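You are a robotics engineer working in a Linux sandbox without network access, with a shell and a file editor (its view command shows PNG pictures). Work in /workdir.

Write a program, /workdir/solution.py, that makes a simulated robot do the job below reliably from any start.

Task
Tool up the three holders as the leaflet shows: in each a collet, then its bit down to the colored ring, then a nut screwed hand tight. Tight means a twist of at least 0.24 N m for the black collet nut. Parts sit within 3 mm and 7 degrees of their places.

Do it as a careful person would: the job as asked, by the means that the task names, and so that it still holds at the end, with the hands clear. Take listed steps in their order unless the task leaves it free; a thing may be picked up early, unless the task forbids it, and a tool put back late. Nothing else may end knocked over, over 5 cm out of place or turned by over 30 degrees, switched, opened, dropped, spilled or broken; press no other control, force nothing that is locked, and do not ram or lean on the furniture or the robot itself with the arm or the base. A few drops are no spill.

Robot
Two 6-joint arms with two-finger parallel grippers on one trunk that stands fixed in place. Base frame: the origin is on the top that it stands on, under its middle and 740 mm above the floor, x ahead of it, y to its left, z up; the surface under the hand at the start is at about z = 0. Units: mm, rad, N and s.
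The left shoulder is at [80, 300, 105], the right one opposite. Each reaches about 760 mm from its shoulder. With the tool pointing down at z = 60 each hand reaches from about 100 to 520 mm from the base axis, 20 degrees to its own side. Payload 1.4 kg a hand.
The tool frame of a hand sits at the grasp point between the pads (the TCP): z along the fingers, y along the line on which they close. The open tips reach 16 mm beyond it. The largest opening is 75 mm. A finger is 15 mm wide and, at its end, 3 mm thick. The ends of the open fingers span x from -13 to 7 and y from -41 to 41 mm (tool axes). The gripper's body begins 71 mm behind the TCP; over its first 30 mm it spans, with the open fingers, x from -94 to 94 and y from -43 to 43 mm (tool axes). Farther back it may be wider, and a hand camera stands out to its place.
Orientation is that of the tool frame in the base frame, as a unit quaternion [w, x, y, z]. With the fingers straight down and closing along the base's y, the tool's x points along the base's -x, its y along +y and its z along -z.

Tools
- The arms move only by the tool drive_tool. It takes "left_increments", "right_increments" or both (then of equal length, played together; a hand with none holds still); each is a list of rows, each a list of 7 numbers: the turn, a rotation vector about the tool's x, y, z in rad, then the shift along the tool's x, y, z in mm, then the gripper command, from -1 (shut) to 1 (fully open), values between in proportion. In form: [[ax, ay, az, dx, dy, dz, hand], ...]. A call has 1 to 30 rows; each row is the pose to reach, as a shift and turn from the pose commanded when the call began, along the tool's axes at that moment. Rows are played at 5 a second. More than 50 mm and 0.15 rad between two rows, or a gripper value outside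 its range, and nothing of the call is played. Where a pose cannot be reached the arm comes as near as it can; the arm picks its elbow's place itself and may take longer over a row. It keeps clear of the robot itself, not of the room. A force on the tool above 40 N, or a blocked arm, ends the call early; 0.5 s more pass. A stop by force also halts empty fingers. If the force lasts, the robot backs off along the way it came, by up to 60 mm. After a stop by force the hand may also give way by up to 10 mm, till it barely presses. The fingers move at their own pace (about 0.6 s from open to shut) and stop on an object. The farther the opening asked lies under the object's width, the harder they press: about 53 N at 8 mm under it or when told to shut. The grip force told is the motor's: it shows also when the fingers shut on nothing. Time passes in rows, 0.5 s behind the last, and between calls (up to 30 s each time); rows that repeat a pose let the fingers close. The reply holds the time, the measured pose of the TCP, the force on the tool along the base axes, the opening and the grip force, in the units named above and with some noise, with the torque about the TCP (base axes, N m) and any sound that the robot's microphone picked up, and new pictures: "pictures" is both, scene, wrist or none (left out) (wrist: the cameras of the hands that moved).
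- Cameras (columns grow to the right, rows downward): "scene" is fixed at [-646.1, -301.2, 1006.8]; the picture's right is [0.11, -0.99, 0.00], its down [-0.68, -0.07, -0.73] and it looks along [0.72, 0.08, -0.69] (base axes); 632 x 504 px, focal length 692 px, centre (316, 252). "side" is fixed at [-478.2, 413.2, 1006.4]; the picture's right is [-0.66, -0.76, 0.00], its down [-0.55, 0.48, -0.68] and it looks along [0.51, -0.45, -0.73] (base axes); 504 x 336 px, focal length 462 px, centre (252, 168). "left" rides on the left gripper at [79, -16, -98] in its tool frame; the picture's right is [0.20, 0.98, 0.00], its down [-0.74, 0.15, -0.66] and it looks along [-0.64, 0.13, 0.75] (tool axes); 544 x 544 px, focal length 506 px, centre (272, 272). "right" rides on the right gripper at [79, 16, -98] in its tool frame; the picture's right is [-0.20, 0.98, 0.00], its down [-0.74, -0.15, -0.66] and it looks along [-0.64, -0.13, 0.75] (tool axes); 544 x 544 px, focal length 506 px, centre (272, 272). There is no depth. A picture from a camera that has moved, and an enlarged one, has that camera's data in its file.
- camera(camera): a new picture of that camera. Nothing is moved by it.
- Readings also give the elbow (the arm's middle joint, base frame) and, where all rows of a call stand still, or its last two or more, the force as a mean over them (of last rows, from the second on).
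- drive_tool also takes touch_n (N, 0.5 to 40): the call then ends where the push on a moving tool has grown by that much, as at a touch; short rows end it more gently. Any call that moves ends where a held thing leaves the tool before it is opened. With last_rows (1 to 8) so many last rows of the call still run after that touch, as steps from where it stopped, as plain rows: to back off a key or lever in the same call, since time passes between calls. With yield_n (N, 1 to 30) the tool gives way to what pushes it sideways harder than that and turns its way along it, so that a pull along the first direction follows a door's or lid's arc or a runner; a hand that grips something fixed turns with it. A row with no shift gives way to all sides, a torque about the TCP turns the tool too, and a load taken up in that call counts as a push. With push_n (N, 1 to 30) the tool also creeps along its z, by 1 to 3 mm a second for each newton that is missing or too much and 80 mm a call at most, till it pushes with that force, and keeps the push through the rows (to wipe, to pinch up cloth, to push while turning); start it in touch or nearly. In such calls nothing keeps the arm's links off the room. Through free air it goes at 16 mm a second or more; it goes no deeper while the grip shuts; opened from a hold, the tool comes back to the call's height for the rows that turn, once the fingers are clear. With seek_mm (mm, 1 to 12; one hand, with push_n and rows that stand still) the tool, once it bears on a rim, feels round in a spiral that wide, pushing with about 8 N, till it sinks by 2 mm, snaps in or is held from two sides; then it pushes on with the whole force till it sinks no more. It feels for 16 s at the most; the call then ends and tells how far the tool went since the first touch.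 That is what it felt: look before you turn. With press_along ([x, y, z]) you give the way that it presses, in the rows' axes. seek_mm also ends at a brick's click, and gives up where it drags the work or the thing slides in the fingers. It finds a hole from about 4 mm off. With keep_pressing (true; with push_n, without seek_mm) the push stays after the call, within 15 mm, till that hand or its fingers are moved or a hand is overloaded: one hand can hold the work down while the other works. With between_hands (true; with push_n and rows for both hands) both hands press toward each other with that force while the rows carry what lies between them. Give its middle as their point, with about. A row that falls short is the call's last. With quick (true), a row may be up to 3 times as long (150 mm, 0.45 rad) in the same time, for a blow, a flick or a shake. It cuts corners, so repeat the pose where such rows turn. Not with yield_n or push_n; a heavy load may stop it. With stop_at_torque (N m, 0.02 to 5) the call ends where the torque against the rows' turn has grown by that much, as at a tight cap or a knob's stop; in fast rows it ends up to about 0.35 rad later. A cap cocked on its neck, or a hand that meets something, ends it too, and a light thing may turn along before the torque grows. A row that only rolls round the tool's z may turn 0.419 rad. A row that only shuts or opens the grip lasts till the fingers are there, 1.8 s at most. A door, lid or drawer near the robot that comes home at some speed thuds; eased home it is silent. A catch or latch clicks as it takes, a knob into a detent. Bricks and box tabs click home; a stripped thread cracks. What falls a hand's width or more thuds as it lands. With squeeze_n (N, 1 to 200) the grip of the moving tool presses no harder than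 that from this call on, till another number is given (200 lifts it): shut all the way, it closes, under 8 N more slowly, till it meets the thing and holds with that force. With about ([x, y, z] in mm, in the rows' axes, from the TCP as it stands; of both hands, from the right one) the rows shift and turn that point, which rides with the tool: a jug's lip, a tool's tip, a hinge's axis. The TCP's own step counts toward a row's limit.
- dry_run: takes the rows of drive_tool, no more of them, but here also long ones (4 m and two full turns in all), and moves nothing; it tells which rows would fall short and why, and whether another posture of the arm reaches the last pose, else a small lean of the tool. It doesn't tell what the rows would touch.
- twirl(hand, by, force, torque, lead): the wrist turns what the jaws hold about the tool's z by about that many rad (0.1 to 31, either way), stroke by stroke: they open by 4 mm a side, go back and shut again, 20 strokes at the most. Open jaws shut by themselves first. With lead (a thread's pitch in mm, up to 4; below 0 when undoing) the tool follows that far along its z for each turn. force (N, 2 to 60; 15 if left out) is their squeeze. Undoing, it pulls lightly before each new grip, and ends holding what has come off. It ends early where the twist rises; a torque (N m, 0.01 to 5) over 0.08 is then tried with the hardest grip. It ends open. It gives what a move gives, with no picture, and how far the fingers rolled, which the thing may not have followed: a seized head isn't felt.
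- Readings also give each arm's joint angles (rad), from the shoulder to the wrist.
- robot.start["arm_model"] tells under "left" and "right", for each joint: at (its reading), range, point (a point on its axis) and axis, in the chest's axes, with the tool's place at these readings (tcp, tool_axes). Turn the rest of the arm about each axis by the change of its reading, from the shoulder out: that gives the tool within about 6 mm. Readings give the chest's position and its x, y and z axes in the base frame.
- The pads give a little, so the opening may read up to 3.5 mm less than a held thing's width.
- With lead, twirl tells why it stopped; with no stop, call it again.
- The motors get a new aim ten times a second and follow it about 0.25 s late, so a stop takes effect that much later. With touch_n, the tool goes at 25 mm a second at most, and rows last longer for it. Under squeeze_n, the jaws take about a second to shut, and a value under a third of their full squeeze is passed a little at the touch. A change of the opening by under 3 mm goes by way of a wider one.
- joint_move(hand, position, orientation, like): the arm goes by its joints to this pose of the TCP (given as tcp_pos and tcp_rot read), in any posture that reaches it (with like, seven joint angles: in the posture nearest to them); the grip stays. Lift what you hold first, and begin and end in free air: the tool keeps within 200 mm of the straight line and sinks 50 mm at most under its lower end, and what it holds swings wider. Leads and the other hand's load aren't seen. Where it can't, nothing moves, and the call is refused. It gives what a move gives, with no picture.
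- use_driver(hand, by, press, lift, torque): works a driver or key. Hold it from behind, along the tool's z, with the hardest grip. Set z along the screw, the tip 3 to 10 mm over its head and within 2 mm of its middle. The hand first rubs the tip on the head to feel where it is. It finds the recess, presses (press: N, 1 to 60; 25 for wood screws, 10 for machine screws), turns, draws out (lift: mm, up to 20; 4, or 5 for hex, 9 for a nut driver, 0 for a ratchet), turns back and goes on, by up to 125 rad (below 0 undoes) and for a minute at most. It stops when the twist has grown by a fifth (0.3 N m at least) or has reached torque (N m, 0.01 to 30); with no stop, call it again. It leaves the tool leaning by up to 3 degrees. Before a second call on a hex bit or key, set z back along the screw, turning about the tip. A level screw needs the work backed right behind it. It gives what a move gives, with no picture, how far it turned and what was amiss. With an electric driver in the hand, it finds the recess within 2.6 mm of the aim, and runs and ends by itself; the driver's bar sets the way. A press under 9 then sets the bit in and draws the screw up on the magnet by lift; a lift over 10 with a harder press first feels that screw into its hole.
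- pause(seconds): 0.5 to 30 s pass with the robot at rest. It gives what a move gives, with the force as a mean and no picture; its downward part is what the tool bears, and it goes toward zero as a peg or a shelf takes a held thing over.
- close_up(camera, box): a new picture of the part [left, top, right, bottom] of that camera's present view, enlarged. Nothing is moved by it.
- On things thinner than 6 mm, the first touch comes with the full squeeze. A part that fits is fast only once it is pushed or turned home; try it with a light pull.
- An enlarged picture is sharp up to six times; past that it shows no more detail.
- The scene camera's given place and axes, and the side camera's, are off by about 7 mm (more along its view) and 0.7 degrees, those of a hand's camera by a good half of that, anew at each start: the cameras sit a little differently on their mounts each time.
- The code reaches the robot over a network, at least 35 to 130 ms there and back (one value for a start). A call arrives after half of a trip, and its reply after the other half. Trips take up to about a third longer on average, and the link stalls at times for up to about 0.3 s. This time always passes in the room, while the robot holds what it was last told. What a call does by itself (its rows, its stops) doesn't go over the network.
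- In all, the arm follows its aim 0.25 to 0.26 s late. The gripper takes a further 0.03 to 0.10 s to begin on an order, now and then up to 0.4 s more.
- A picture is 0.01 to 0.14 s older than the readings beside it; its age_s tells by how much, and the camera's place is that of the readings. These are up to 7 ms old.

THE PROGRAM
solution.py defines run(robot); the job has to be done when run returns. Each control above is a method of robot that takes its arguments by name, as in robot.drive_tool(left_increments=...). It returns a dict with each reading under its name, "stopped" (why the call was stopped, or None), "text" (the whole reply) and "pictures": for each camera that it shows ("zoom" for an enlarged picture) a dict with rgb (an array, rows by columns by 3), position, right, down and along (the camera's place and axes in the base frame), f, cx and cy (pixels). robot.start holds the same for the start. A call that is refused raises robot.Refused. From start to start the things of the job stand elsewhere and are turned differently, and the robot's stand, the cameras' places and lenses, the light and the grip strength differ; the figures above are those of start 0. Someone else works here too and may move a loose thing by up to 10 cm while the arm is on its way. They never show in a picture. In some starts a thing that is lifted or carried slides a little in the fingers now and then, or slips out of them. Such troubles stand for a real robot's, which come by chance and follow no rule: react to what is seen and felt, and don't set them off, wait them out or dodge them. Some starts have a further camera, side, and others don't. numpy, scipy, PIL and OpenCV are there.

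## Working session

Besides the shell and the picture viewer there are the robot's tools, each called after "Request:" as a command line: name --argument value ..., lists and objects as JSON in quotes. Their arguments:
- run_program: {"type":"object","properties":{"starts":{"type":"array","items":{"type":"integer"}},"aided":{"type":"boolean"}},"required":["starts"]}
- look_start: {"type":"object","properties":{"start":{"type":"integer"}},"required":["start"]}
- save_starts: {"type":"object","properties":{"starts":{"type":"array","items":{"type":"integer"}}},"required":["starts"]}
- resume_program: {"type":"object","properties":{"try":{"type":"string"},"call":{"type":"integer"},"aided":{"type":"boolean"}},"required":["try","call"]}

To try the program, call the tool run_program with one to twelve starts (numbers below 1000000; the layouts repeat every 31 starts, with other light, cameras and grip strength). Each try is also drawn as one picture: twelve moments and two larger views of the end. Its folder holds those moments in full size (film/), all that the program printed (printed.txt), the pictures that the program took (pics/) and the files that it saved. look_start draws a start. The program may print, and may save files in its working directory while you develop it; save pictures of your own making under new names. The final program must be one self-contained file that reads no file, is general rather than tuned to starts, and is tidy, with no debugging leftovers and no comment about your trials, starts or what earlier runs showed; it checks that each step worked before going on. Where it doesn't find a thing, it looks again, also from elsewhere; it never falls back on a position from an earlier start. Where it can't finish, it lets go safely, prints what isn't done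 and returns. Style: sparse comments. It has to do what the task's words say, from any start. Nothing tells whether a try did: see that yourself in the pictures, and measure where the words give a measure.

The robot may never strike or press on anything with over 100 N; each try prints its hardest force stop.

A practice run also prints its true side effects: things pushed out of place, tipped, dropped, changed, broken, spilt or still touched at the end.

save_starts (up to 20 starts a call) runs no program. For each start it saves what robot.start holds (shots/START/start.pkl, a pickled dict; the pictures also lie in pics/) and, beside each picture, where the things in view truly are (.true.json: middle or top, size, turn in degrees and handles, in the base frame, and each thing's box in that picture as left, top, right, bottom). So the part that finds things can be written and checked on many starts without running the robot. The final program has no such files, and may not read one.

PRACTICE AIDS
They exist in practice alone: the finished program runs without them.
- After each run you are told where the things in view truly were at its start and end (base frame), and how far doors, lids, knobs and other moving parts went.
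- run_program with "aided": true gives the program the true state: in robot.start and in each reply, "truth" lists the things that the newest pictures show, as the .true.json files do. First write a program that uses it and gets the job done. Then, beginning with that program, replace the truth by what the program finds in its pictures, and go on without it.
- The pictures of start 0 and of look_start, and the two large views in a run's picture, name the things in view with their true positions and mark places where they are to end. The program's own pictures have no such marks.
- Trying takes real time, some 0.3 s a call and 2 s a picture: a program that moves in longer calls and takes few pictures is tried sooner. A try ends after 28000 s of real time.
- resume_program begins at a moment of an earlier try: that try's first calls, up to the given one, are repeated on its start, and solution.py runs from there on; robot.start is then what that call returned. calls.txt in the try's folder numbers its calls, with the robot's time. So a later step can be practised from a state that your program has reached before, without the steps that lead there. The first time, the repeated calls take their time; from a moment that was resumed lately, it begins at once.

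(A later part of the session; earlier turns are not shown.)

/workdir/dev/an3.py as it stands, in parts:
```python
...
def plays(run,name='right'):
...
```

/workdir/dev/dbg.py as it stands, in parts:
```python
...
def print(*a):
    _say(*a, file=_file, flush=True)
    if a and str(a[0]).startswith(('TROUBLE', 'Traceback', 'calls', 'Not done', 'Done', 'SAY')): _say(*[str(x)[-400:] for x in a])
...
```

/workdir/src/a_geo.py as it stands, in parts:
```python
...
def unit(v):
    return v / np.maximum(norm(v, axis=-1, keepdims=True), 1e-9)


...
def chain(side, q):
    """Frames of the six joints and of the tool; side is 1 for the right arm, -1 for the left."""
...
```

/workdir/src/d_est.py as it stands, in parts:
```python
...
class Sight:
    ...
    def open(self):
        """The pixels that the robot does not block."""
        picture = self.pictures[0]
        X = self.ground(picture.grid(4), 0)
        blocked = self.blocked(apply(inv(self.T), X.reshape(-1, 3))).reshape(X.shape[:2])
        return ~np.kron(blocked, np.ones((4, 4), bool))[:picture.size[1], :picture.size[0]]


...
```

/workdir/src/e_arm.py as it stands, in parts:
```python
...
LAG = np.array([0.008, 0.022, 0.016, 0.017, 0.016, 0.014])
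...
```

```bash
cd /workdir && cat > dev/an4.py <<'E'
from an3 import *
import glob
rows=[]
for run in sorted(glob.glob('/workdir/runs/017*')):
    run=run.split('/')[-1]
    for name in ('right','left'):
      for d in plays(run,name):
        R=d['rows']
        if len(R)<3 or abs(R[-2]-R[-3]).max()>1e-3 or abs(d['F']).max()>4.5: continue
        side=1 if name=='right' else -1;F=chain(side,d['q1']);w=F[5][:3,3]
        for j in range(6):
            s=np.sign(R[-2,j]-R[-1,j]);mv=s*(d['q1'][j]-d['q0'][j])
            if abs(R[-2,j]-R[-1,j])>0.9*LAG[j] and mv>0.003 and (s*np.diff(R[:-1,j])>-1e-3).all():
                arm=(w-F[j][:3,3])[:2]@unit((w-F[0][:3,3])[:2]) if j<3 else (F[6][:3,3]-F[3][:3,3])[:2]@unit((w-F[0][:3,3])[:2])
                rows.append((int(run.split('start')[1])+100*(side<0),j,s,s*(R[-2,j]-d['q1'][j])*1e3,arm,mv*1e3,np.diff(R[-4:-2,j])[0]*s*1e3 if len(R)>3 else 0))
A=np.array(rows);pickle.dump(A,open('/tmp/lag.pkl','wb'))
for j in range(6):
  for s in (1,-1):
    M=A[(A[:,1]==j)&(A[:,2]==s)];out=f'q{j+1} {s:+d} n={len(M)} '
    edges=np.percentile(M[:,4],[0,20,40,60,80,100])
    for a,b in zip(edges,edges[1:]):
        m=M[(M[:,4]>=a)&(M[:,4]<=b)];out+=f' | {np.median(m[:,4]):.0f}: {np.median(m[:,3]):.0f}±{np.std(m[:,3]):.0f}'
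    print(out)
for j in (1,2,3):
  for st in np.unique(A[:,0]):
    out=f'q{j+1} start {st:.0f}'
    for s in (1,-1):
        M=A[(A[:,1]==j)&(A[:,2]==s)&(A[:,0]==st)]
        if len(M)>8:
            X=np.c_[np.ones(len(M)),(M[:,4]-300*(j<3))/100];c=np.linalg.lstsq(X,M[:,3],rcond=None)[0];out+=f' | {s:+d} n={len(M):3d} {c.round(1)} sd {np.std(M[:,3]-X@c):.1f}'
    print(out)
E
cd dev; python3 an4.py
```

```text
q1 +1 n=103  | 258: 10±2 | 370: 11±2 | 413: 10±2 | 443: 9±2 | 522: 8±1
q1 -1 n=86  | 230: 9±3 | 355: 10±2 | 392: 10±1 | 422: 11±2 | 457: 10±2
q2 +1 n=500  | 272: 18±6 | 326: 21±4 | 366: 26±4 | 391: 26±4 | 441: 27±5
q2 -1 n=199  | 258: 23±5 | 319: 29±7 | 360: 31±9 | 391: 31±6 | 454: 40±9
q3 +1 n=320  | 249: 17±5 | 258: 16±6 | 266: 17±6 | 271: 18±7 | 286: 18±7
q3 -1 n=271  | 256: 24±5 | 261: 25±6 | 268: 26±7 | 274: 26±8 | 285: 24±7
q4 +1 n=276  | -24: 24±4 | 3: 26±5 | 15: 26±5 | 47: 23±5 | 75: 22±6
q4 -1 n=339  | -21: 26±5 | -1: 27±5 | 11: 27±5 | 36: 26±6 | 86: 30±8
q5 +1 n=80  | -3: 19±2 | 22: 20±3 | 54: 24±4 | 85: 24±4 | 106: 26±4
q5 -1 n=148  | -14: 19±3 | -2: 19±3 | 6: 20±2 | 12: 20±2 | 66: 19±3
q6 +1 n=120  | -8: 17±4 | 7: 16±3 | 22: 17±2 | 54: 17±5 | 105: 24±5
q6 -1 n=216  | -14: 21±5 | -4: 25±5 | 0: 26±6 | 10: 26±5 | 41: 16±5
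q2 start 0 | +1 n= 30 [22.4  3. ] sd 4.9 | -1 n= 18 [26.8  7.6] sd 4.2
q2 start 3 | +1 n= 73 [22.   6.5] sd 3.8 | -1 n= 30 [28.9  7.2] sd 5.1
q2 start 6 | +1 n= 48 [20.3  7. ] sd 3.4 | -1 n= 21 [27.7  2.7] sd 5.9
q2 start 7 | +1 n= 82 [24.3  3.1] sd 4.3 | -1 n= 24 [28.6  2.8] sd 5.1
q2 start 8 | +1 n= 56 [17.7  6.5] sd 3.5 | -1 n= 19 [23.2  6.1] sd 7.8
q2 start 11 | +1 n= 76 [21.9  3.2] sd 4.0 | -1 n= 28 [22.1  8.2] sd 7.3
q2 start 14 | +1 n= 86 [20.4  4.9] sd 4.9 | -1 n= 24 [23.7  6.3] sd 10.5
q2 start 16 | +1 n= 36 [20.6  4.2] sd 3.9 | -1 n= 26 [26.5  6.1] sd 7.8
q2 start 116 | +1 n= 13 [14.9  5.3] sd 3.6 | -1 n=  9 [50.8 -8.6] sd 7.0
q3 start 0 | +1 n= 27 [19.5  4.7] sd 5.3 | -1 n= 17 [23.4  0.5] sd 4.2
q3 start 3 | +1 n= 50 [19.4  3.7] sd 4.9 | -1 n= 33 [27.2  6.1] sd 6.2
q3 start 6 | +1 n= 40 [18.1  7.6] sd 6.0 | -1 n= 18 [22.1  0.3] sd 4.8
q3 start 7 | +1 n= 43 [21.5 13.3] sd 5.3 | -1 n= 41 [25.4  2.7] sd 6.5
q3 start 8 | +1 n= 27 [14.3 -8.7] sd 7.0 | -1 n= 43 [26.3  5.8] sd 5.8
q3 start 11 | +1 n= 47 [19.9  5.2] sd 5.0 | -1 n= 42 [ 13.4 -26.1] sd 4.4
q3 start 14 | +1 n= 45 [24.  12.6] sd 7.0 | -1 n= 44 [30.4  7.7] sd 5.9
q3 start 16 | +1 n= 30 [24.4 22.2] sd 7.3 | -1 n= 23 [25.2  3.7] sd 5.9
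q3 start 116 | +1 n= 11 [ 14.2 -23.9] sd 3.8 | -1 n= 10 [23.5 57.5] sd 10.5
q4 start 0 | +1 n= 17 [27.4  0.5] sd 2.1 | -1 n= 27 [28.   5.9] sd 3.4
q4 start 3 | +1 n= 34 [26.4 -0.2] sd 4.6 | -1 n= 51 [25.2  1.2] sd 4.6
q4 start 6 | +1 n= 18 [25.4 -2.1] sd 3.3 | -1 n= 43 [24.6  3.7] sd 3.8
q4 start 7 | +1 n= 41 [27.6  3.1] sd 5.9 | -1 n= 47 [30.6  3.2] sd 5.0
q4 start 8 | +1 n= 43 [26.9 -6.6] sd 4.0 | -1 n= 28 [26.4  1.7] sd 5.2
q4 start 11 | +1 n= 41 [22.1 -2.2] sd 2.8 | -1 n= 48 [27.3  3.5] sd 3.8
q4 start 14 | +1 n= 42 [23.4 -3. ] sd 4.5 | -1 n= 46 [24.6  4.9] sd 5.7
q4 start 16 | +1 n= 25 [25.3 -1.8] sd 5.4 | -1 n= 34 [23.9  1.6] sd 9.6
q4 start 116 | +1 n= 15 [19.5 -2.4] sd 5.8 | -1 n= 15 [27.1  3.2] sd 5.2
```

```bash
cd /workdir && cat > dev/an5.py <<'E'
from an3 import *
import glob
def lag(side,q):
    F=chain(side,q);w=(F[5][:3,3]-F[1][:3,3])[:2]@unit((F[5][:3,3]-F[0][:3,3])[:2])
    L=np.array([[10,21.5,18,25.5,21,17],[10,27,25,27,19,22]],float);L[:,1]+=np.array([5,6.5])*(w-300)/100;return L
rows=[]
for run in sorted(glob.glob('/workdir/runs/017*')):
    run=run.split('/')[-1]
    for name in ('right','left'):
      for d in plays(run,name):
        R=(d['rows']-d['q0'])*1e3
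        if len(R) not in (2,4) or abs(d['F']).max()>4.5: continue
        L=lag(1 if name=='right' else -1,d['q0'])
        for j in range(6):
            a=R[-2,j];s=np.sign(a)
            if abs(a)>8 and (len(R)==2 or abs(R[0,j])<1) and abs(R[-1,j])<8: rows.append((j,s,abs(a)-L[int(s<0),j],s*(d['q1'][j]-d['q0'][j])*1e3,abs(R[-1,j])/.6,0))
            elif len(R)==4 and abs(R[0,j]-a)<1 and abs(a)>20 and abs(R[-1,j])>11: rows.append((j,s,abs(a)-L[int(s<0),j],s*(d['q1'][j]-d['q0'][j])*1e3,abs(R[-1,j]),1))
A=np.array(rows)
for far in (0,1):
 for j in range(6):
  for s in (1,-1):
    M=A[(A[:,0]==j)&(A[:,1]==s)&(A[:,5]==far)];out=f'far{far} q{j+1} {s:+d} n={len(M)} '
    if len(M)<10: continue
    edges=np.percentile(M[:,2],[0,15,30,50,70,85,100])
    for a,b in zip(edges,edges[1:]):
        m=M[(M[:,2]>=a)&(M[:,2]<=b)];out+=f' | {np.median(m[:,2]):.0f}: {np.median(m[:,3]):.1f}±{np.std(m[:,3]):.1f}'
    print(out,'| miss sd %.1f'%np.sqrt(np.mean((M[:,3]-M[:,4])**2)))
E
cd dev; python3 an5.py; cd ..; grep -v "fit#" runs/017_start0/log.txt | grep -B8 -A6 "TROUBLE the arm fell" | cut -c1-260 | head -50
```

```text
far0 q1 +1 n=59  | 18: 4.5±1.7 | 20: 5.0±2.1 | 22: 7.3±2.3 | 24: 9.8±2.6 | 27: 10.5±2.0 | 31: 12.6±2.9 | miss sd 3.0
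far0 q1 -1 n=52  | 19: 5.1±2.4 | 22: 6.0±1.1 | 23: 6.1±2.9 | 26: 8.5±2.7 | 28: 10.3±2.6 | 31: 13.8±2.1 | miss sd 3.5
far0 q2 +1 n=301  | 12: 1.3±3.2 | 17: 3.3±3.9 | 20: 5.3±5.0 | 24: 7.4±4.5 | 29: 11.3±6.0 | 35: 14.1±7.6 | miss sd 6.1
far0 q2 -1 n=498  | 19: 0.9±2.9 | 25: 3.5±3.7 | 29: 5.6±4.0 | 33: 8.0±4.5 | 36: 8.4±6.4 | 40: 12.5±7.0 | miss sd 5.0
far0 q4 +1 n=300  | 2: 1.6±3.3 | 7: 2.1±3.0 | 11: 3.9±2.9 | 15: 5.4±4.2 | 21: 6.9±4.4 | 29: 9.8±4.8 | miss sd 3.9
far0 q4 -1 n=765  | 5: 0.8±2.3 | 11: 2.2±2.4 | 17: 4.4±3.4 | 22: 4.9±4.3 | 28: 8.2±5.1 | 36: 9.9±5.3 | miss sd 3.5
far0 q5 +1 n=546  | 7: 0.5±1.4 | 10: 1.8±1.5 | 14: 3.1±2.2 | 18: 5.1±2.4 | 24: 6.8±2.3 | 32: 10.9±3.0 | miss sd 2.1
far0 q5 -1 n=592  | 8: 1.5±1.1 | 11: 1.9±1.4 | 15: 3.3±1.7 | 21: 4.9±2.2 | 27: 8.2±2.4 | 36: 11.9±3.2 | miss sd 2.2
far1 q2 +1 n=43  | 4: 4.1±5.9 | 9: 12.6±4.1 | 10: 10.3±4.2 | 13: 14.1±5.7 | 17: 18.6±1.7 | 22: 21.4±27.9 | miss sd 6.4
far1 q2 -1 n=530  | -2: 0.1±1.8 | -0: 0.2±3.0 | 2: 0.2±1.4 | 4: 0.3±2.5 | 6: 1.5±4.1 | 14: 12.2±18.1 | miss sd 14.1
far1 q3 +1 n=128  | 11: 7.6±6.9 | 15: 14.1±11.5 | 27: 29.4±6.9 | 33: 33.4±5.6 | 37: 38.9±8.5 | 44: 41.1±21.4 | miss sd 8.1
far1 q3 -1 n=114  | 3: 4.8±8.1 | 4: 3.0±3.4 | 5: 3.6±3.1 | 7: 8.5±6.9 | 11: 9.5±7.1 | 21: 15.5±38.4 | miss sd 12.1
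far1 q4 +1 n=41  | 4: 6.9±5.1 | 4: 2.9±8.1 | 5: 10.1±4.6 | 8: 15.3±6.8 | 13: 6.7±4.8 | 29: 31.5±40.4 | miss sd 9.5
far1 q4 -1 n=372  | 2: 0.2±4.1 | 3: 0.1±3.3 | 4: 0.3±2.7 | 6: 0.5±3.6 | 21: 24.1±13.5 | 38: 38.1±13.7 | miss sd 12.4
far1 q5 +1 n=38  | 7: 6.2±3.3 | 8: 8.9±3.6 | 8: 8.9±2.6 | 9: 10.7±0.7 | 11: 11.4±2.3 | 13: 10.8±3.5 | miss sd 5.8
far1 q5 -1 n=48  | 9: 8.2±2.2 | 10: 10.1±3.2 | 10: 9.0±1.8 | 11: 11.1±1.9 | 12: 10.4±1.1 | 14: 12.8±1.9 | miss sd 4.4
> release call 57 t 87
      glide 59 [ 235.84 -126.01  140.08] err [ 0.41  0.6  -0.28] F [-0.3 -0.1 -1.4] gap 36.4
> survey call 59 t 90
heights [np.float64(57.37023949683139)] 55.5 59.0
PLAN collet 85 1.1624476640438557 [  42.29 -164.59   15.5 ] right [-12.  72. 108.] None
> pick call 60 t 90
  !! 62 drive_tool ["right hand out of reach, approached as far as the arm can: row 3 (row 3: the arm would meet the robot's body; short by 11.0 mm and 0.0 rad)"]
      glide 62 [  44.02 -160.48   66.28] err [ 1.1   0.49 10.77] F [ 0.9 -0.5  2.4] gap 53.5
TROUBLE the arm fell short
> recover call 62 t 96
      glide 65 [  46.21 -157.45   96.92] err [ 0.08  0.09 -2.1 ] F [-0.6  0.3 -1.2] gap 69.3
PLAN collet 85 3.5401045324205924 [  42.46 -164.9    15.5 ] right [-12.  72. -60.] None
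> pick call 65 t 100
  !! 67 drive_tool ["right hand out of reach, approached as far as the arm can: row 3 (row 3: the arm would meet the robot's body; short by 12.0 mm and 0.0 rad)"]
      glide 67 [  44.41 -160.22   66.42] err [ 0.74  0.22 10.61] F [0.3 0.5 2.5] gap 53.5
TROUBLE the arm fell short
> recover call 67 t 104
      glide 70 [  46.26 -157.58   96.81] err [-0.03  0.57 -3.03] F [ 1.3  0.6 -2. ] gap 69.3
      glide 71 [  46.9  -154.9   113.65] err [-0.39  0.23 -2.24] F [-0.7  0.9 -0.8] gap 69.3
PLAN collet 85 4.384798424718559 [  42.57 -164.9    15.5 ] left [  47. -120.  -36.] None
> pick call 71 t 109
  > look_at call 71 t 109
```

```bash
cd /workdir && sed -n '/PLAN collet 85 4.38/,$p' runs/017_start0/log.txt | cut -c1-200 | head -40; python3 - <<'E'
import pickle
L=pickle.load(open('/workdir/runs/017_start0/log.pkl','rb'))
for l in L:
    if l[0] in (61,62,66,67): print(l[0],l[3]['right_tcp_pos'],l[3]['right_joint angles'])
E
grep -v "fit#" runs/017_start8/log.txt | grep -B7 -A3 -E "TROUBLE (the arm fell|stopped)" | cut -c1-230; grep -E "DRAG|pressed|dragged|RELAY|PLAN" runs/017_start16/log.txt | cut -c1-150
```

```text
PLAN collet 85 4.384798424718559 [  42.57 -164.9    15.5 ] left [  47. -120.  -36.] None
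> pick call 71 t 109
  > look_at call 71 t 109
    > park call 71 t 109
  > look_at call 73 t 122
  > look_at call 73 t 122
  > look_at call 73 t 122
TROUBLE the hand does not see the rack
> recover call 73 t 122
PLAN collet 85 4.696382965612043 [  42.57 -164.9    15.5 ] left [  51. -120.  -96.] None
> pick call 74 t 153
  > look_at call 74 t 153
  > look_at call 74 t 153
  > look_at call 74 t 153
  > look_at call 74 t 153
TROUBLE the hand does not see the rack
> recover call 74 t 153
PLAN collet 85 4.788209028268339 [  42.57 -164.9    15.5 ] left [  37. -108.  -60.] None
> pick call 75 t 184
  > look_at call 75 t 184
  > look_at call 75 t 184
  > look_at call 75 t 184
  > look_at call 75 t 184
TROUBLE the hand does not see the rack
> recover call 75 t 184
PLAN collet 85 5.261183538888568 [  42.57 -164.9    15.5 ] left [  47. -120.  -72.] None
> pick call 76 t 215
  > look_at call 76 t 215
  > look_at call 76 t 215
  > look_at call 76 t 215
  > look_at call 76 t 215
TROUBLE the hand does not see the rack
> recover call 76 t 215
PLAN collet 85 4.8134302247375045 [  42.57 -164.9    15.5 ] left [  47. -120.  -24.] None
> pick call 77 t 246
  > look_at call 77 t 246
  > look_at call 77 t 246
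  > look_at call 77 t 246
  > look_at call 77 t 246
TROUBLE the hand does not see the rack
61 [43.7, -162.9, 109.2] [1.494, -0.152, 0.0, 2.098, 1.422, 1.48, 0.278]
62 [41.8, -171.9, 80.0] [1.497, -0.138, 0.0, 2.215, 1.318, 1.477, 0.283]
66 [43.0, -165.7, 107.1] [1.494, -0.15, 0.0, 2.11, 1.421, 1.478, 0.279]
67 [41.8, -172.0, 80.1] [1.497, -0.133, 0.0, 2.213, 1.321, 1.478, 0.281]
> survey call 264 t 331
heights [np.float64(57.51913954807634)] 55.5 59.0
PLAN collet 0 0.32398999315537935 [267.76 213.69  15.5 ] right [31. 60. 12.] None
> pick call 265 t 331
  > park call 265 t 331
  !! 269 drive_tool ['right hand out of reach, approached as far as the arm can: row 2 (row 2: the arm would meet the other arm; short by 14.0 mm and 0.017 rad)']
      glide 269 [261.21 202.88  65.95] err [ -8.69 -14.16  24.88] F [-0.5  1.6  2.7] gap 53.1
TROUBLE the arm fell short
> recover call 269 t 342
  REFUSED 270 joint_move it found no way there; nothing moved
      glide 272 [251.23 184.99 109.78] err [  1.93  -0.46 -15.77] F [ -2.9 -10.   -4.6] gap 68.8
--
      glide 274 [249.45 174.08 118.4 ] err [  1.36  -1.72 -13.37] F [-4.5 -8.5 -3.3] gap 68.8
      glide 275 [248.33 168.54 124.5 ] err [  1.77   1.13 -13.8 ] F [-2.8 -6.8 -3.3] gap 69.1
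      glide 276 [247.64 165.92 130.19] err [  1.81   0.27 -14.27] F [-3.2 -8.3 -4.1] gap 69.1
PLAN collet 0 0.5832279235627946 [267.64 213.87  15.5 ] right [31. 60.  0.] None
> pick call 276 t 353
  !! 278 drive_tool ['right hand out of reach, approached as far as the arm can: row 1 (row 1: the arm would meet the other arm; short by 17.0 mm and 0.017 rad)']
      glide 278 [261.48 202.13  65.67] err [-3.53 -8.57 28.  ] F [-0.2  1.2  3. ] gap 53.1
TROUBLE the arm fell short
> recover call 278 t 356
  REFUSED 279 joint_move it found no way there; nothing moved
      glide 281 [255.58 189.89 112.93] err [  1.82   0.8  -16.47] F [-3.2 -9.6 -4.6] gap 68.8
--
> put_aside call 1125 t 1437
  > set_down call 1125 t 1437
      in hand [-8.72 -0.1   2.07] axis [-0.31  0.   -0.95]
      glide 1127 [165.39 -98.92  35.73] err [  3.35  -0.47 -11.26] F [-1.2 -4.2  4.7] gap 18.9
      settle False 4 [  3.28  -0.67 -11.33] -> [  0.89   2.06 -10.81]
    > release call 1132 t 1452
  !! 1133 drive_tool stopped in row 2 (right hand): the force on the tool passed its limit at 40 N (the readings are from after the stop); the commanded pose is now the measured one
TROUBLE stopped in row 2 (right hand): the force on the tool passed its limit at 40 N (the readings are from after the stop); the commanded pose is now the measured one
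> recover call 1133 t 1453
  !! 1134 joint_move ['stops so far: 1, the hardest at 40 N']
  !! 1135 drive_tool ['stops so far: 1, the hardest at 40 N']
PLAN collet -85 0.1588560748211179 [225.94 -79.93  15.5 ] right [24. 48. 48.] None
PLAN collet 0 0.5165393412145449 [258.11 171.31  15.5 ] right [37. 72. 36.] None
PLAN collet 85 1.1471630434002416 [374.78 145.87  15.5 ] right [51. 60. 36.] None
PLAN blue bit -85 0.3303565421387033 [232.1   90.74  36.15] right [24. 24. 48.] None
PLAN green bit 0 1.575399393340258 [283.36  89.61  32.9 ] right [37.  0. 36.] None
PLAN red bit 85 2.987816407927184 [183.45  89.66  34.15] right [51.  0. 36.] None
PLAN nut -85 0.3256884093907879 [507.18 -67.35  10.5 ] right [31. 24. 48.] None
PLAN nut 0 1.6472858046800105 [509.38 119.35  10.5 ] left [ 31. -72. -24.] None
PLAN nut 85 inf [679.73 -13.3   10.5 ] right [   0. -180. -180.] None
DRAG 3.6662362530966384 [679.73 -13.3   10.5 ]
   pressed [-0.31 -0.02  2.74] [-11.4  -3.6  -0.8]
   dragged [ 6.59  5.62 -1.02] [1.  0.4 0.6]
PLAN nut 85 4.5109808846507375 [619.39 -57.29  10.5 ] left [ 47. -12. -24.] None
```

```bash
cd /workdir; ls; wc -l src/*.py; cat build.sh; cat src/a_geo.py src/c_things.py
```

```text
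__pycache__
build.sh
dev
old
pics
runs
shots
solution.py
src
start0
v
  138 src/a_geo.py
  247 src/b_fit.py
  113 src/c_things.py
  222 src/d_est.py
  225 src/e_arm.py
  307 src/f_bench.py
  179 src/g_plan.py
  496 src/h_job.py
 1927 total
#!/bin/bash
# usage: build.sh [experiment.py]   (practice build with logging)
cd /workdir; cat src/[a-y]_*.py $1 dev/dbg.py > solution.py; python3 -m py_compile solution.py
"""Tools up three holders: a collet, then its bit, then a nut screwed hand tight."""
import itertools
import math
from collections import namedtuple
from contextlib import suppress
from functools import cached_property, partial

import cv2
import numpy as np
from numpy.linalg import inv, norm
from scipy.sparse.csgraph import dijkstra
from scipy.spatial.transform import Rotation

UP = np.array([0., 0., 1.])
RNG = np.random.default_rng(0)


class Trouble(Exception):
    """A step did not work."""


# ---------------------------------------------------------------- geometry

def rx(a):
    c, s = math.cos(a), math.sin(a)
    return np.array([[1, 0, 0], [0, c, -s], [0, s, c]])


def ry(a):
    c, s = math.cos(a), math.sin(a)
    return np.array([[c, 0, s], [0, 1, 0], [-s, 0, c]])


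def rz(a):
    c, s = math.cos(a), math.sin(a)
    return np.array([[c, -s, 0], [s, c, 0], [0, 0, 1]])


def turn(vector):
    return cv2.Rodrigues(np.asarray(vector, float))[0]


def rotvec(R):
    return Rotation.from_matrix(R).as_rotvec()


def pose(p=(0, 0, 0), R=np.eye(3)):
    T = np.eye(4)
    T[:3, :3], T[:3, 3] = R, p
    return T


def apply(T, X):
    return np.asarray(X, float) @ T[:3, :3].T + T[:3, 3]


def shifted(T, d):
    return pose(T[:3, 3] + d, T[:3, :3])


def about(centre, R):
    return pose(centre - R @ centre, R)


def unit(v):
    return v / np.maximum(norm(v, axis=-1, keepdims=True), 1e-9)


def wrap(a):
    return (a + math.pi) % (2 * math.pi) - math.pi


def between(a, b):
    """The least rotation that takes direction a to direction b."""
    axis = np.cross(a, b)
    return turn(unit(axis) * math.atan2(norm(axis), a @ b))


def downward(yaw, tilt):
    """Fingers down, then tipped forward by tilt."""
    return rz(yaw) @ ry(math.pi - tilt)


LOW = np.array([-2.583, -1.536, 0.035, -1.536, 0.035, -2.059])
HIGH = np.array([3.019, 2.059, 3.054, 1.536, 3.107, 2.059])
LINKS = np.array([(60, 0, 105), (20, 0, 0), (0, 0, 264), (245, 0, 60), (73.95, 0, 0), (0, 0, 0)])
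AXES = [2, 1, 1, 1, 2, 0]
FLANGE = pose((166.33, 0, -44), ry(math.pi / 2))


def senses(side):
    return np.array([side, 1, 1, 1, -side, side])


def chain(side, q):
    """Frames of the six joints and of the tool; side is 1 for the right arm, -1 for the left."""
    angles = np.moveaxis((q - np.array([0, 0, 1, 0, 1, 0]) * math.pi / 2) * senses(side), -1, 0)
    frames, T = [], pose((0, -300 * side, 0))
    for link, axis, c, s in zip(LINKS, AXES, np.cos(angles), np.sin(angles)):
        step = np.tile(pose(link), c.shape + (1, 1))
        i, j = (axis + 1) % 3, (axis + 2) % 3
        step[..., i, i], step[..., i, j], step[..., j, i], step[..., j, j] = c, -s, s, c
        T = T @ step
        frames.append(T)
    return frames + [T @ FLANGE]


def forward(side, q):
    return chain(side, q)[-1]


def inverse(side, T, margin=0.03):
    R = T[:3, :3]
    w = apply(T, (-44, 0, -166.33)) - (60, -300 * side, 105)
    heading = math.atan2(w[1], w[0])
    B = rz(-heading) @ R
    pitch, swing = math.atan2(-B[2, 2], B[0, 2]), math.asin(min(1, max(-1, B[1, 2])))
    u = math.hypot(w[0], w[1]) - 73.95 * math.cos(pitch) - 20
    v = w[2] + 73.95 * math.sin(pitch)
    fore = math.hypot(245, 60)
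    c = (u * u + v * v - 264 ** 2 - fore ** 2) / (2 * 264 * fore)
    if abs(c) > 0.985:
        return None
    bend = math.acos(c)
    q2 = math.atan2(u, v) - math.atan2(fore * math.sin(bend), 264 + fore * c)
    q3 = bend + math.atan2(60, 245)
    C = (ry(pitch) @ rz(swing)).T @ B @ ry(-math.pi / 2)
    q = np.array([side * heading, q2, q3, pitch - q2 - q3 + math.pi / 2,
                  math.pi / 2 - side * swing, side * math.atan2(C[2, 1], C[1, 1])])
    return q if np.all((q > LOW + margin) & (q < HIGH - margin)) else None


def jacobian(side, q, point=None):
    F = chain(side, q)
    point = F[6][:3, 3] if point is None else point
    axes = np.array([f[:3, axis] for f, axis in zip(F, AXES)]) * senses(side)[:, None]
    return np.vstack([np.cross(axes, [point - f[:3, 3] for f in F[:6]]).T, axes.T])


# ---------------------------------------------------------------- the things

MOUTH = 78.0
RING_IN_STAND = 26.3
COLOURS = ('blue', 'green', 'red')
HOLDER_X = (-85, 0, 85)
SLOT_X = (-50, 0, 50)
SHANK = 24.3


def holder_body(x):
    return Lathe([(0, 29), (23, 30), (23, 34), (19.5, 38), (23, 42), (23, 46), (14.6, 46), (15, 64.05), (11.95, 64.05),
                  (12.5, 77.1), (11.7, MOUTH), (10.57, MOUTH), (7.5, 54), (0, 54)], [1, 2, 4, 5, 6, 7, 8, 10, 11],
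                 [6, 8], (x, 0, 0))


def collet_body(at=(0, 0, 0)):
    return Lathe([(7.85, 0.7), (10.28, 20.4), (8.4, 21.4), (8.4, 23.4), (10.27, 23.4), (10.27, 30.07), (9.58, 31),
                  (4.33, 31), (3.21, 29.4), (3.2, 0)], [0, 1, 4, 5, 6, 7, 8], [0, 4], at)


def nut_body(at=(0, 0, 0)):
    return Lathe([(17.3, 0.4), (17.5, 17.9), (15.5, 21), (7.45, 21), (7.45, 18), (12.6, 18), (12.6, 0)],
                 [0, 1, 2, 3], [0], at)


def bit_body(colour, at=(0, 0, 0)):
    """The origin is at the underside of the ring."""
    low = [(0, -SHANK), (3, -SHANK), (3, 0), (5.94, 0), (5.94, 8.4)]
    if colour == 'blue':
        return Lathe(low + [(3, 8.4), (3, 41.4), (0, 44)], [1, 3, 4, 6], [1, 3, 5], at)
    if colour == 'green':
        return Lathe(low + [(3, 8.4), (3, 16), (5.97, 16), (5.97, 36.6), (0, 37.5)], [1, 3, 4, 7, 8], [1, 3, 7], at)
    return Lathe(low + [(1.8, 8.4), (1.8, 32), (4, 34.5), (4, 37.5), (0, 40)], [1, 3, 4], [1, 3, 5], at)


# Heights from a part's origin: its foot and top, where the fingertips end, and the edge that has to find its hole.
# seat is the height of that origin once the part lies in a holder, and play is how well it has to be aimed.
Kind = namedtuple('Kind', 'name number body width foot top low lead seat play')
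COLLET = Kind('collet', 3, collet_body, 20.5, 0, 31, 21.5, 0, 57.5, 1.0)
NUT = Kind('nut', 3, nut_body, 35, 0, 21, 4, 18, 77, 0.7)
BITS = {colour: Kind(colour + ' bit', 1, partial(bit_body, colour), 12, -SHANK, top, 1.5, -SHANK, 88.5, 0.5)
        for colour, top in zip(COLOURS, (44, 37.5, 40))}
NUT_TIGHT, PITCH = 70.7, 1.5


def standing(kind):
    return pose(-UP * kind.foot)


def upturned(kind):
    return pose(UP * kind.top, ry(math.pi))


def lying(kind):
    return pose(UP * 7.8, ry(1.45)) if kind is COLLET else pose(UP * kind.width / 2, ry(math.pi / 2))


RACK = [Block(250, 80.1, 29.5)] + [holder_body(x) for x in HOLDER_X]
STAND = [Block(147.4, 29.3, 25.1)] + [Lathe([(0, 20), (4.47, 20), (4.47, 25.8), (0, 25.8)], [2], at=(x, 0, 0))
                                      for x in (-65.6, 65.6)]

FINGER_RUNS = ([(7, 23.6, -50), (6.8, 7.6, -11.2), (6.7, 3, 15)],
               [(5.5, 0, 16), (-4.4, 0, 16), (-16.3, 0, 3), (-55.5, 2.8, -40)])
PAD = np.array([0., 0., 11.])


def finger_thickness(z):
    return np.interp(z, (-50, -11.2, 15), (23.6, 7.6, 3))


def finger_back(z):
    return np.interp(z, (-70, -40, 3, 16), (-95, -55.5, -16.3, -4.4))


def behind_fingers(X, eye, gap):
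    """Which points, given in the tool's frame, the fingers or the palm hide from the eye."""
    d = X - eye

    def crossing(axis, value):
        t = (value - eye[axis]) / np.where(abs(d[:, axis]) < 1e-6, 1e-6, d[:, axis])
        return (t > 0) & (t < 1), (eye + t[:, None] * d).T

    met, (x, y, z) = crossing(0, 6.8)
    out = met & ((z < -66) | (z < 16.7) & (abs(y) > gap / 2 - 0.7) & (abs(y) < gap / 2 + finger_thickness(z) + 0.9))
    for s in (-1, 1):
        met, (x, y, z) = crossing(1, s * (gap / 2 - 0.3))
        out |= met & (z < 16.7) & (x < 7.5) & (x > finger_back(z) - 1)
    return out


def hand_spheres(side, gap):
    """Spheres (x, y, z, radius) in the tool's frame that enclose the hand and its camera."""
    finger = [(4, 1.5, 13, 3), (-2, 1.5, 13, 3), (2, 2, 6, 5), (-7, 2, 6, 5), (0, 3, -4, 7), (-14, 3, -5, 7),
              (-2, 6, -20, 10), (-27, 5, -21, 9), (-6, 9, -38, 13), (-40, 8, -40, 13),
              (-8, 12, -57, 16), (-40, 12, -58, 16), (-74, 12, -63, 17)]
    body = [(x, s * 20, -88, 25) for x in (-16, -45, -74) for s in (-1, 1)]
    rest = [(-44, 0, -115, 36), (-44, 0, -145, 36), (84, 16 * side, -103, 19), (55, 11 * side, -112, 11),
            (20, 5 * side, -124, 11)]
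    return np.array([(x, s * (gap / 2 + y), z, r) for s in (-1, 1) for x, y, z, r in finger] + body + rest, float)


# Spheres round the links, each in the frame of its joint.
LINK_SPHERES = {1: [(0, 0, 65, 42), (0, 0, 130, 38), (0, 0, 195, 42)],
                2: [(0, 0, 0, 48), (40, 0, 50, 48), (100, 0, 60, 38), (150, 0, 60, 33), (195, 0, 60, 33)],
                3: [(0, 0, 0, 40), (35, 0, 45, 34)],
                4: [(0, 0, 0, 38), (0, 0, 55, 40)]}
LINK_COUNT = sum(map(len, LINK_SPHERES.values()))
FINGER_COUNT = 26
PLINTH = Block(76, 200, 70)
MAST = np.array([(0, 0, 10, 54), (0, 0, 35, 52), (-8, 0, 70, 42), (-125, 0, 675, 80)]
                + [(12 - 0.315 * z, 0, z, 24) for z in range(100, 640, 22)], float)
```

```bash
cd /workdir; cat src/e_arm.py
```

```text
# ---------------------------------------------------------------- the arms

# Friction holds a joint until its command leads it by LAG; a one-row pulse beyond KICK moves it by GAIN of the excess.
LAG = np.array([0.008, 0.022, 0.016, 0.017, 0.016, 0.014])
KICK = np.array([0.012, 0.043, 0.027, 0.028, 0.027, 0.022])
GAIN = np.array([0.3, 0.75, 0.6, 0.45, 0.3, 0.35])
MIDDLE = np.array([0.4, 0.3, 1.4, 1.3, 1.57, 0])


class Arm:
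    def __init__(self, bench, name):
        self.bench, self.name = bench, name
        self.robot, self.estimate = robot, estimate = bench.robot, bench.estimate
        self.side = 1 if name == 'right' else -1
        self.foot = np.array([60., -300. * self.side, 0.])
        self.read(robot.start)
        self.command, self.opening, self.held, self.at_work = None, 75., None, False
        self.kick, self.wary = np.array([KICK, KICK]), 0
        self.lens = Picture(robot.start['pictures'][name])
        self.mount = inv(forward(self.side, self.q)) @ self.lens.pose
        self.calibrate_mount(self.lens)
        # Joint offsets and gains, shift and lean of the foot, turn of the camera.
        estimate.put(self, 0, np.repeat([0.02, 0.035, 0.01, 10, 0.012, 0.005], [3, 3, 6, 3, 3, 3]))
        estimate.correct([self], lambda: (self.tool - forward(self.side, self.q))[:3, 3], 64 * np.eye(3))

    def calibrate_mount(self, picture):
        runs = [(np.array(run) + (0, self.gap / 2, 0)) * (1, s, 1) for run in FINGER_RUNS for s in (-1, 1)]
        spread = np.diag([4, 4, 4, 0.004, 0.004, 0.004])
        fit = Fit([Wire(runs, 1.7)], inv(self.mount), self.mount[:3, 3], spread).search(picture, 10000)
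        self.calibrated = fit.refine([picture]).score > 0.75
        if self.calibrated:
            self.mount = inv(fit.T)

    def read(self, reply):
        self.reply, name = reply, self.name
        q = np.array(reply[name + '_joint angles'])[[0, 1, 3, 4, 5, 6]]
        told = pose(reply[name + '_tcp_pos'], Rotation.from_quat(np.roll(reply[name + '_tcp_rot'], -1)).as_matrix())
        w = np.repeat([1 / 0.07, 1 / 8e-4], 3)
        A = np.vstack([jacobian(self.side, q) * w[:, None], np.eye(6) / 4e-4])
        b = np.r_[difference(told, forward(self.side, q), (0, 0, 0)) * w, np.zeros(6)]
        self.q = q + np.linalg.lstsq(A, b, rcond=None)[0]
        self.gap = reply[name + '_finger_gap']
        self.force, self.moment = np.array(reply[name + '_force']), np.array(reply[name + '_moment'])

    @property
    def base(self):
        e = self.estimate[self]
        return shifted(about(self.foot, turn(e[15:18])), e[12:15])

    def frames(self, q):
        e, base = self.estimate[self], self.base
        return [base @ frame for frame in chain(self.side, q + e[:6] + e[6:12] * (q - MIDDLE))]

    @property
    def tool(self):
        return self.frames(self.q)[-1]

    @property
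    def eye(self):
        """The camera in the tool's frame."""
        return self.mount @ pose(R=turn(self.estimate[self][18:]))

    def joints(self, T, margin=0.04):
        """The readings at which the tool truly has pose T, or None."""
        e, q = self.estimate[self], inverse(self.side, inv(self.base) @ T, -0.2)
        if q is not None:
            q = (q - e[:6] + e[6:12] * MIDDLE) / (1 + e[6:12])
            if np.all((q > LOW + margin) & (q < HIGH - margin)):
                return q
        return None

    def spheres(self, Q, opening):
        """Spheres round the links, the fingers, the hand and its load, for each of the joint positions Q."""
        hand = hand_spheres(self.side, opening)
        if self.held:
            kind = self.held.kind
            axis = np.linspace(kind.foot + 5, kind.top - 5, 5)[:, None] * UP
            hand = np.vstack([hand, np.c_[apply(self.held.in_hand, axis), np.full(5, kind.width / 2 + 1)]])
        frames = self.frames(np.atleast_2d(Q))
        groups = [(frames[joint], np.array(group, float)) for joint, group in [*LINK_SPHERES.items(), (6, hand)]]
        centres = [group[:, :3] @ T[:, :3, :3].transpose(0, 2, 1) + T[:, None, :3, 3] for T, group in groups]
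        return np.hstack(centres), np.concatenate([group[:, 3] for _, group in groups])

    @property
    def pedestal(self):
        return np.array([(*apply(self.base, self.foot + UP * z), 50) for z in (20, 65, 110)])

    def outline(self):
        centres, radii = self.spheres(self.q, self.gap)
        return np.vstack([self.pedestal, np.c_[centres[0], radii]])

    @property
    def other(self):
        return next(arm for arm in self.bench.arms if arm is not self)

    def sight(self):
        shots = self.reply.get('pictures') or {}
        shot = shots[self.name] if self.name in shots else self.robot.camera(camera=self.name)['pictures'][self.name]
        q, gap, eye, held = self.q, self.gap, self.eye, self.held
        spheres = np.vstack([MAST, self.other.outline(), self.outline()[:8]])
        T = self.tool @ eye

        def blocked(Y):
            X = apply(eye, Y)
            out = behind_fingers(X, eye[:3, 3], gap) | behind_spheres(apply(T, Y), T[:3, 3], spheres)
            if held:
                into = inv(held.in_hand)
                start = eye[:3, 3] + unit(X - eye[:3, 3]) * np.minimum(norm(X - eye[:3, 3], axis=1), 180)[:, None]
                out |= hidden([held.shape], apply(into, start), apply(into, eye[:3, 3]))
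            return out

        return Sight(self, shot, lambda: self.frames(q)[-1] @ self.eye, blocked)

    def inspect(self, sight):
        """Finds how the held part sits between the fingers."""
        part, eye = self.held, self.eye
        into = np.kron(np.eye(2), eye[:3, :3].T)

        def covered(Y):
            return behind_fingers(apply(eye, Y), eye[:3, 3], self.gap) | self.bench.hides(apply(sight.T, Y), sight.T[:3, 3])

        fits = []
        for slip in (1, 3.5):
            spread = into @ np.diag([1.5 * slip, 0.6, 1.5 * slip, 0.015, 0.035 * slip, 0.015])
            fits.append(sight.fit([part.shape], inv(eye) @ part.in_hand, UP * (part.kind.low + 5), spread, covered))
            if fits[-1].score > 0.75:
                break
        fit = max(fits, key=lambda fit: fit.score)
        if fit.score < 0.45:
            raise Trouble(f'the {part.kind.name} does not show between the fingers')
        part.in_hand = eye @ fit.T

    def hold_still(self):
        """Makes the present pose the commanded one."""
        self.command = forward(self.side, np.clip(self.q, LOW + 0.005, HIGH - 0.005))
        w = np.roll(Rotation.from_matrix(self.command[:3, :3]).as_quat(), 1)
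        with suppress(self.robot.Refused):
            self.read(self.robot.joint_move(hand=self.name, position=self.command[:3, 3].tolist(), orientation=w.tolist()))

    def play(self, commands, opening=None, look=False, **options):
        """Plays joint commands, one row each, and gives the reason if the robot stopped early."""
        if self.command is None:
            self.hold_still()
        self.opening = self.opening if opening is None else opening
        poses = [self.command]
        for goal in forward(self.side, np.clip(commands, LOW + 0.002, HIGH - 0.002)):
            start = poses[-1]
            d = difference(goal, start, (0, 0, 0))
            n = math.ceil(max(norm(d[:3]) / 48, norm(d[3:]) / 0.145, 1))
            poses += [pose(start[:3, 3] + d[:3] * k / n, turn(d[3:] * k / n) @ start[:3, :3]) for k in range(1, n + 1)]
        for first in range(1, len(poses), 30):
            steps = inv(self.command) @ np.array(poses[first:first + 30])
            rows = [[*rotvec(T[:3, :3]).tolist(), *T[:3, 3].tolist(), self.opening / 37.5 - 1] for T in steps]
            wanted = {'pictures': 'wrist'} if look and first + 30 >= len(poses) else {}
            self.read(self.robot.drive_tool(**{self.name + '_increments': rows}, **wanted, **options))
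            self.command = self.command @ steps[-1]
            if self.held and self.gap < 1.5:
                self.command = None
                raise Trouble(f'the {self.held.kind.name} has slipped out')
            if self.reply['stopped'] or 'short by' in self.reply['text']:
                self.command = None
                self.wary += 6 * ("robot's body" in self.reply['text'])
                return self.reply['stopped'] or 'the arm fell short'
        return None

    def follow(self, way, relax=True, **options):
        """Moves through joint positions, leading each joint by what its friction takes."""
        way = np.array(way)
        ahead = way[np.minimum(np.arange(len(way)) + 1, len(way) - 1)] - np.vstack([self.q, way[:-1]])
        led = way + LAG * np.clip(ahead / 0.002, -1, 1)
        return self.play([*led, led[-1], way[-1]] if relax else led, **options)

    def line(self, goal, step, start=None):
        start = self.tool if start is None else start
        d = difference(goal, start, (0, 0, 0))
        n = math.ceil(max(norm(d[:3]) / step, norm(d[3:]) / 0.12, 1))
        way = [self.joints(pose(start[:3, 3] + d[:3] * k / n, turn(d[3:] * k / n) @ start[:3, :3]), -0.02)
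               for k in range(1, n + 1)]
        if any(q is None for q in way):
            raise Trouble('a pose is out of reach')
        return way

    def glide(self, goal, step=15, **options):
        return self.follow(self.line(goal, step), **options)

    def lower(self, depth):
        """Lowers the hand by the shoulder alone: friction holds the other joints, so it does not stray."""
        end = self.q - np.eye(6)[1] * depth / jacobian(self.side, self.q)[2, 1]
        return self.follow(np.linspace(self.q, end, 2 + int(abs(depth) / 2.5))[1:])

    def grip(self, opening, **options):
        return self.play([self.q] * 2, opening, **options)

    def nudge(self, error):
        """Moves the joints by small amounts: by a pulse, or for more by a short steady lead."""
        start, sign, size = self.q, np.sign(error), abs(error)
        back, joint = (sign < 0).astype(int), np.arange(6)
        far = size > 0.012
        pulse = np.where(far, 0, sign * (self.kick[back, joint] + size / GAIN))
        lead = np.where(far, error + sign * LAG, 0)
        rows = [start + lead] * 2 * int(far.any()) + [start + lead + pulse, start + error * np.where(far, 1, 0.6)]
        self.play(rows)
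        short = np.where(far, 0, size - sign * (self.q - start)) * abs(sign)
        self.kick[back, joint] = np.clip(self.kick[back, joint] + np.clip(0.5 * short / GAIN, -0.004, 0.005),
                                         0.5 * KICK, 1.7 * KICK)

    def settle(self, goal, point, sideways, height=1.5, tries=10):
        """Brings a point of the tool to where it is in pose goal; the wrist takes up the last sideways error."""
        target, wanted = apply(goal, point), self.joints(goal, -0.02)
        if wanted is None:
            raise Trouble('a pose is out of reach')
        for _ in range(tries):
            miss = target - apply(self.tool, point)
            error = wanted - self.q
            J = jacobian(self.side, self.q, apply(forward(self.side, self.q), point))[:3]
            move = np.where(abs(error) > (0.006, 0.012, 0.012, 0.02, 0.02, 0.025), error, 0)
            if norm(miss[:2]) < sideways and abs(miss[2]) < height and not move[3:].any():
                return True
            if abs((miss - J @ move)[2]) > 0.7 * height:
                move[1] += (miss - J @ move)[2] / J[2, 1]
            move[3:5] += np.linalg.solve(J[:2, 3:5], (miss - J @ move)[:2])
            self.nudge(np.where(abs(move) * norm(J, axis=0) > 0.4 * sideways, move, 0))
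        return False
```

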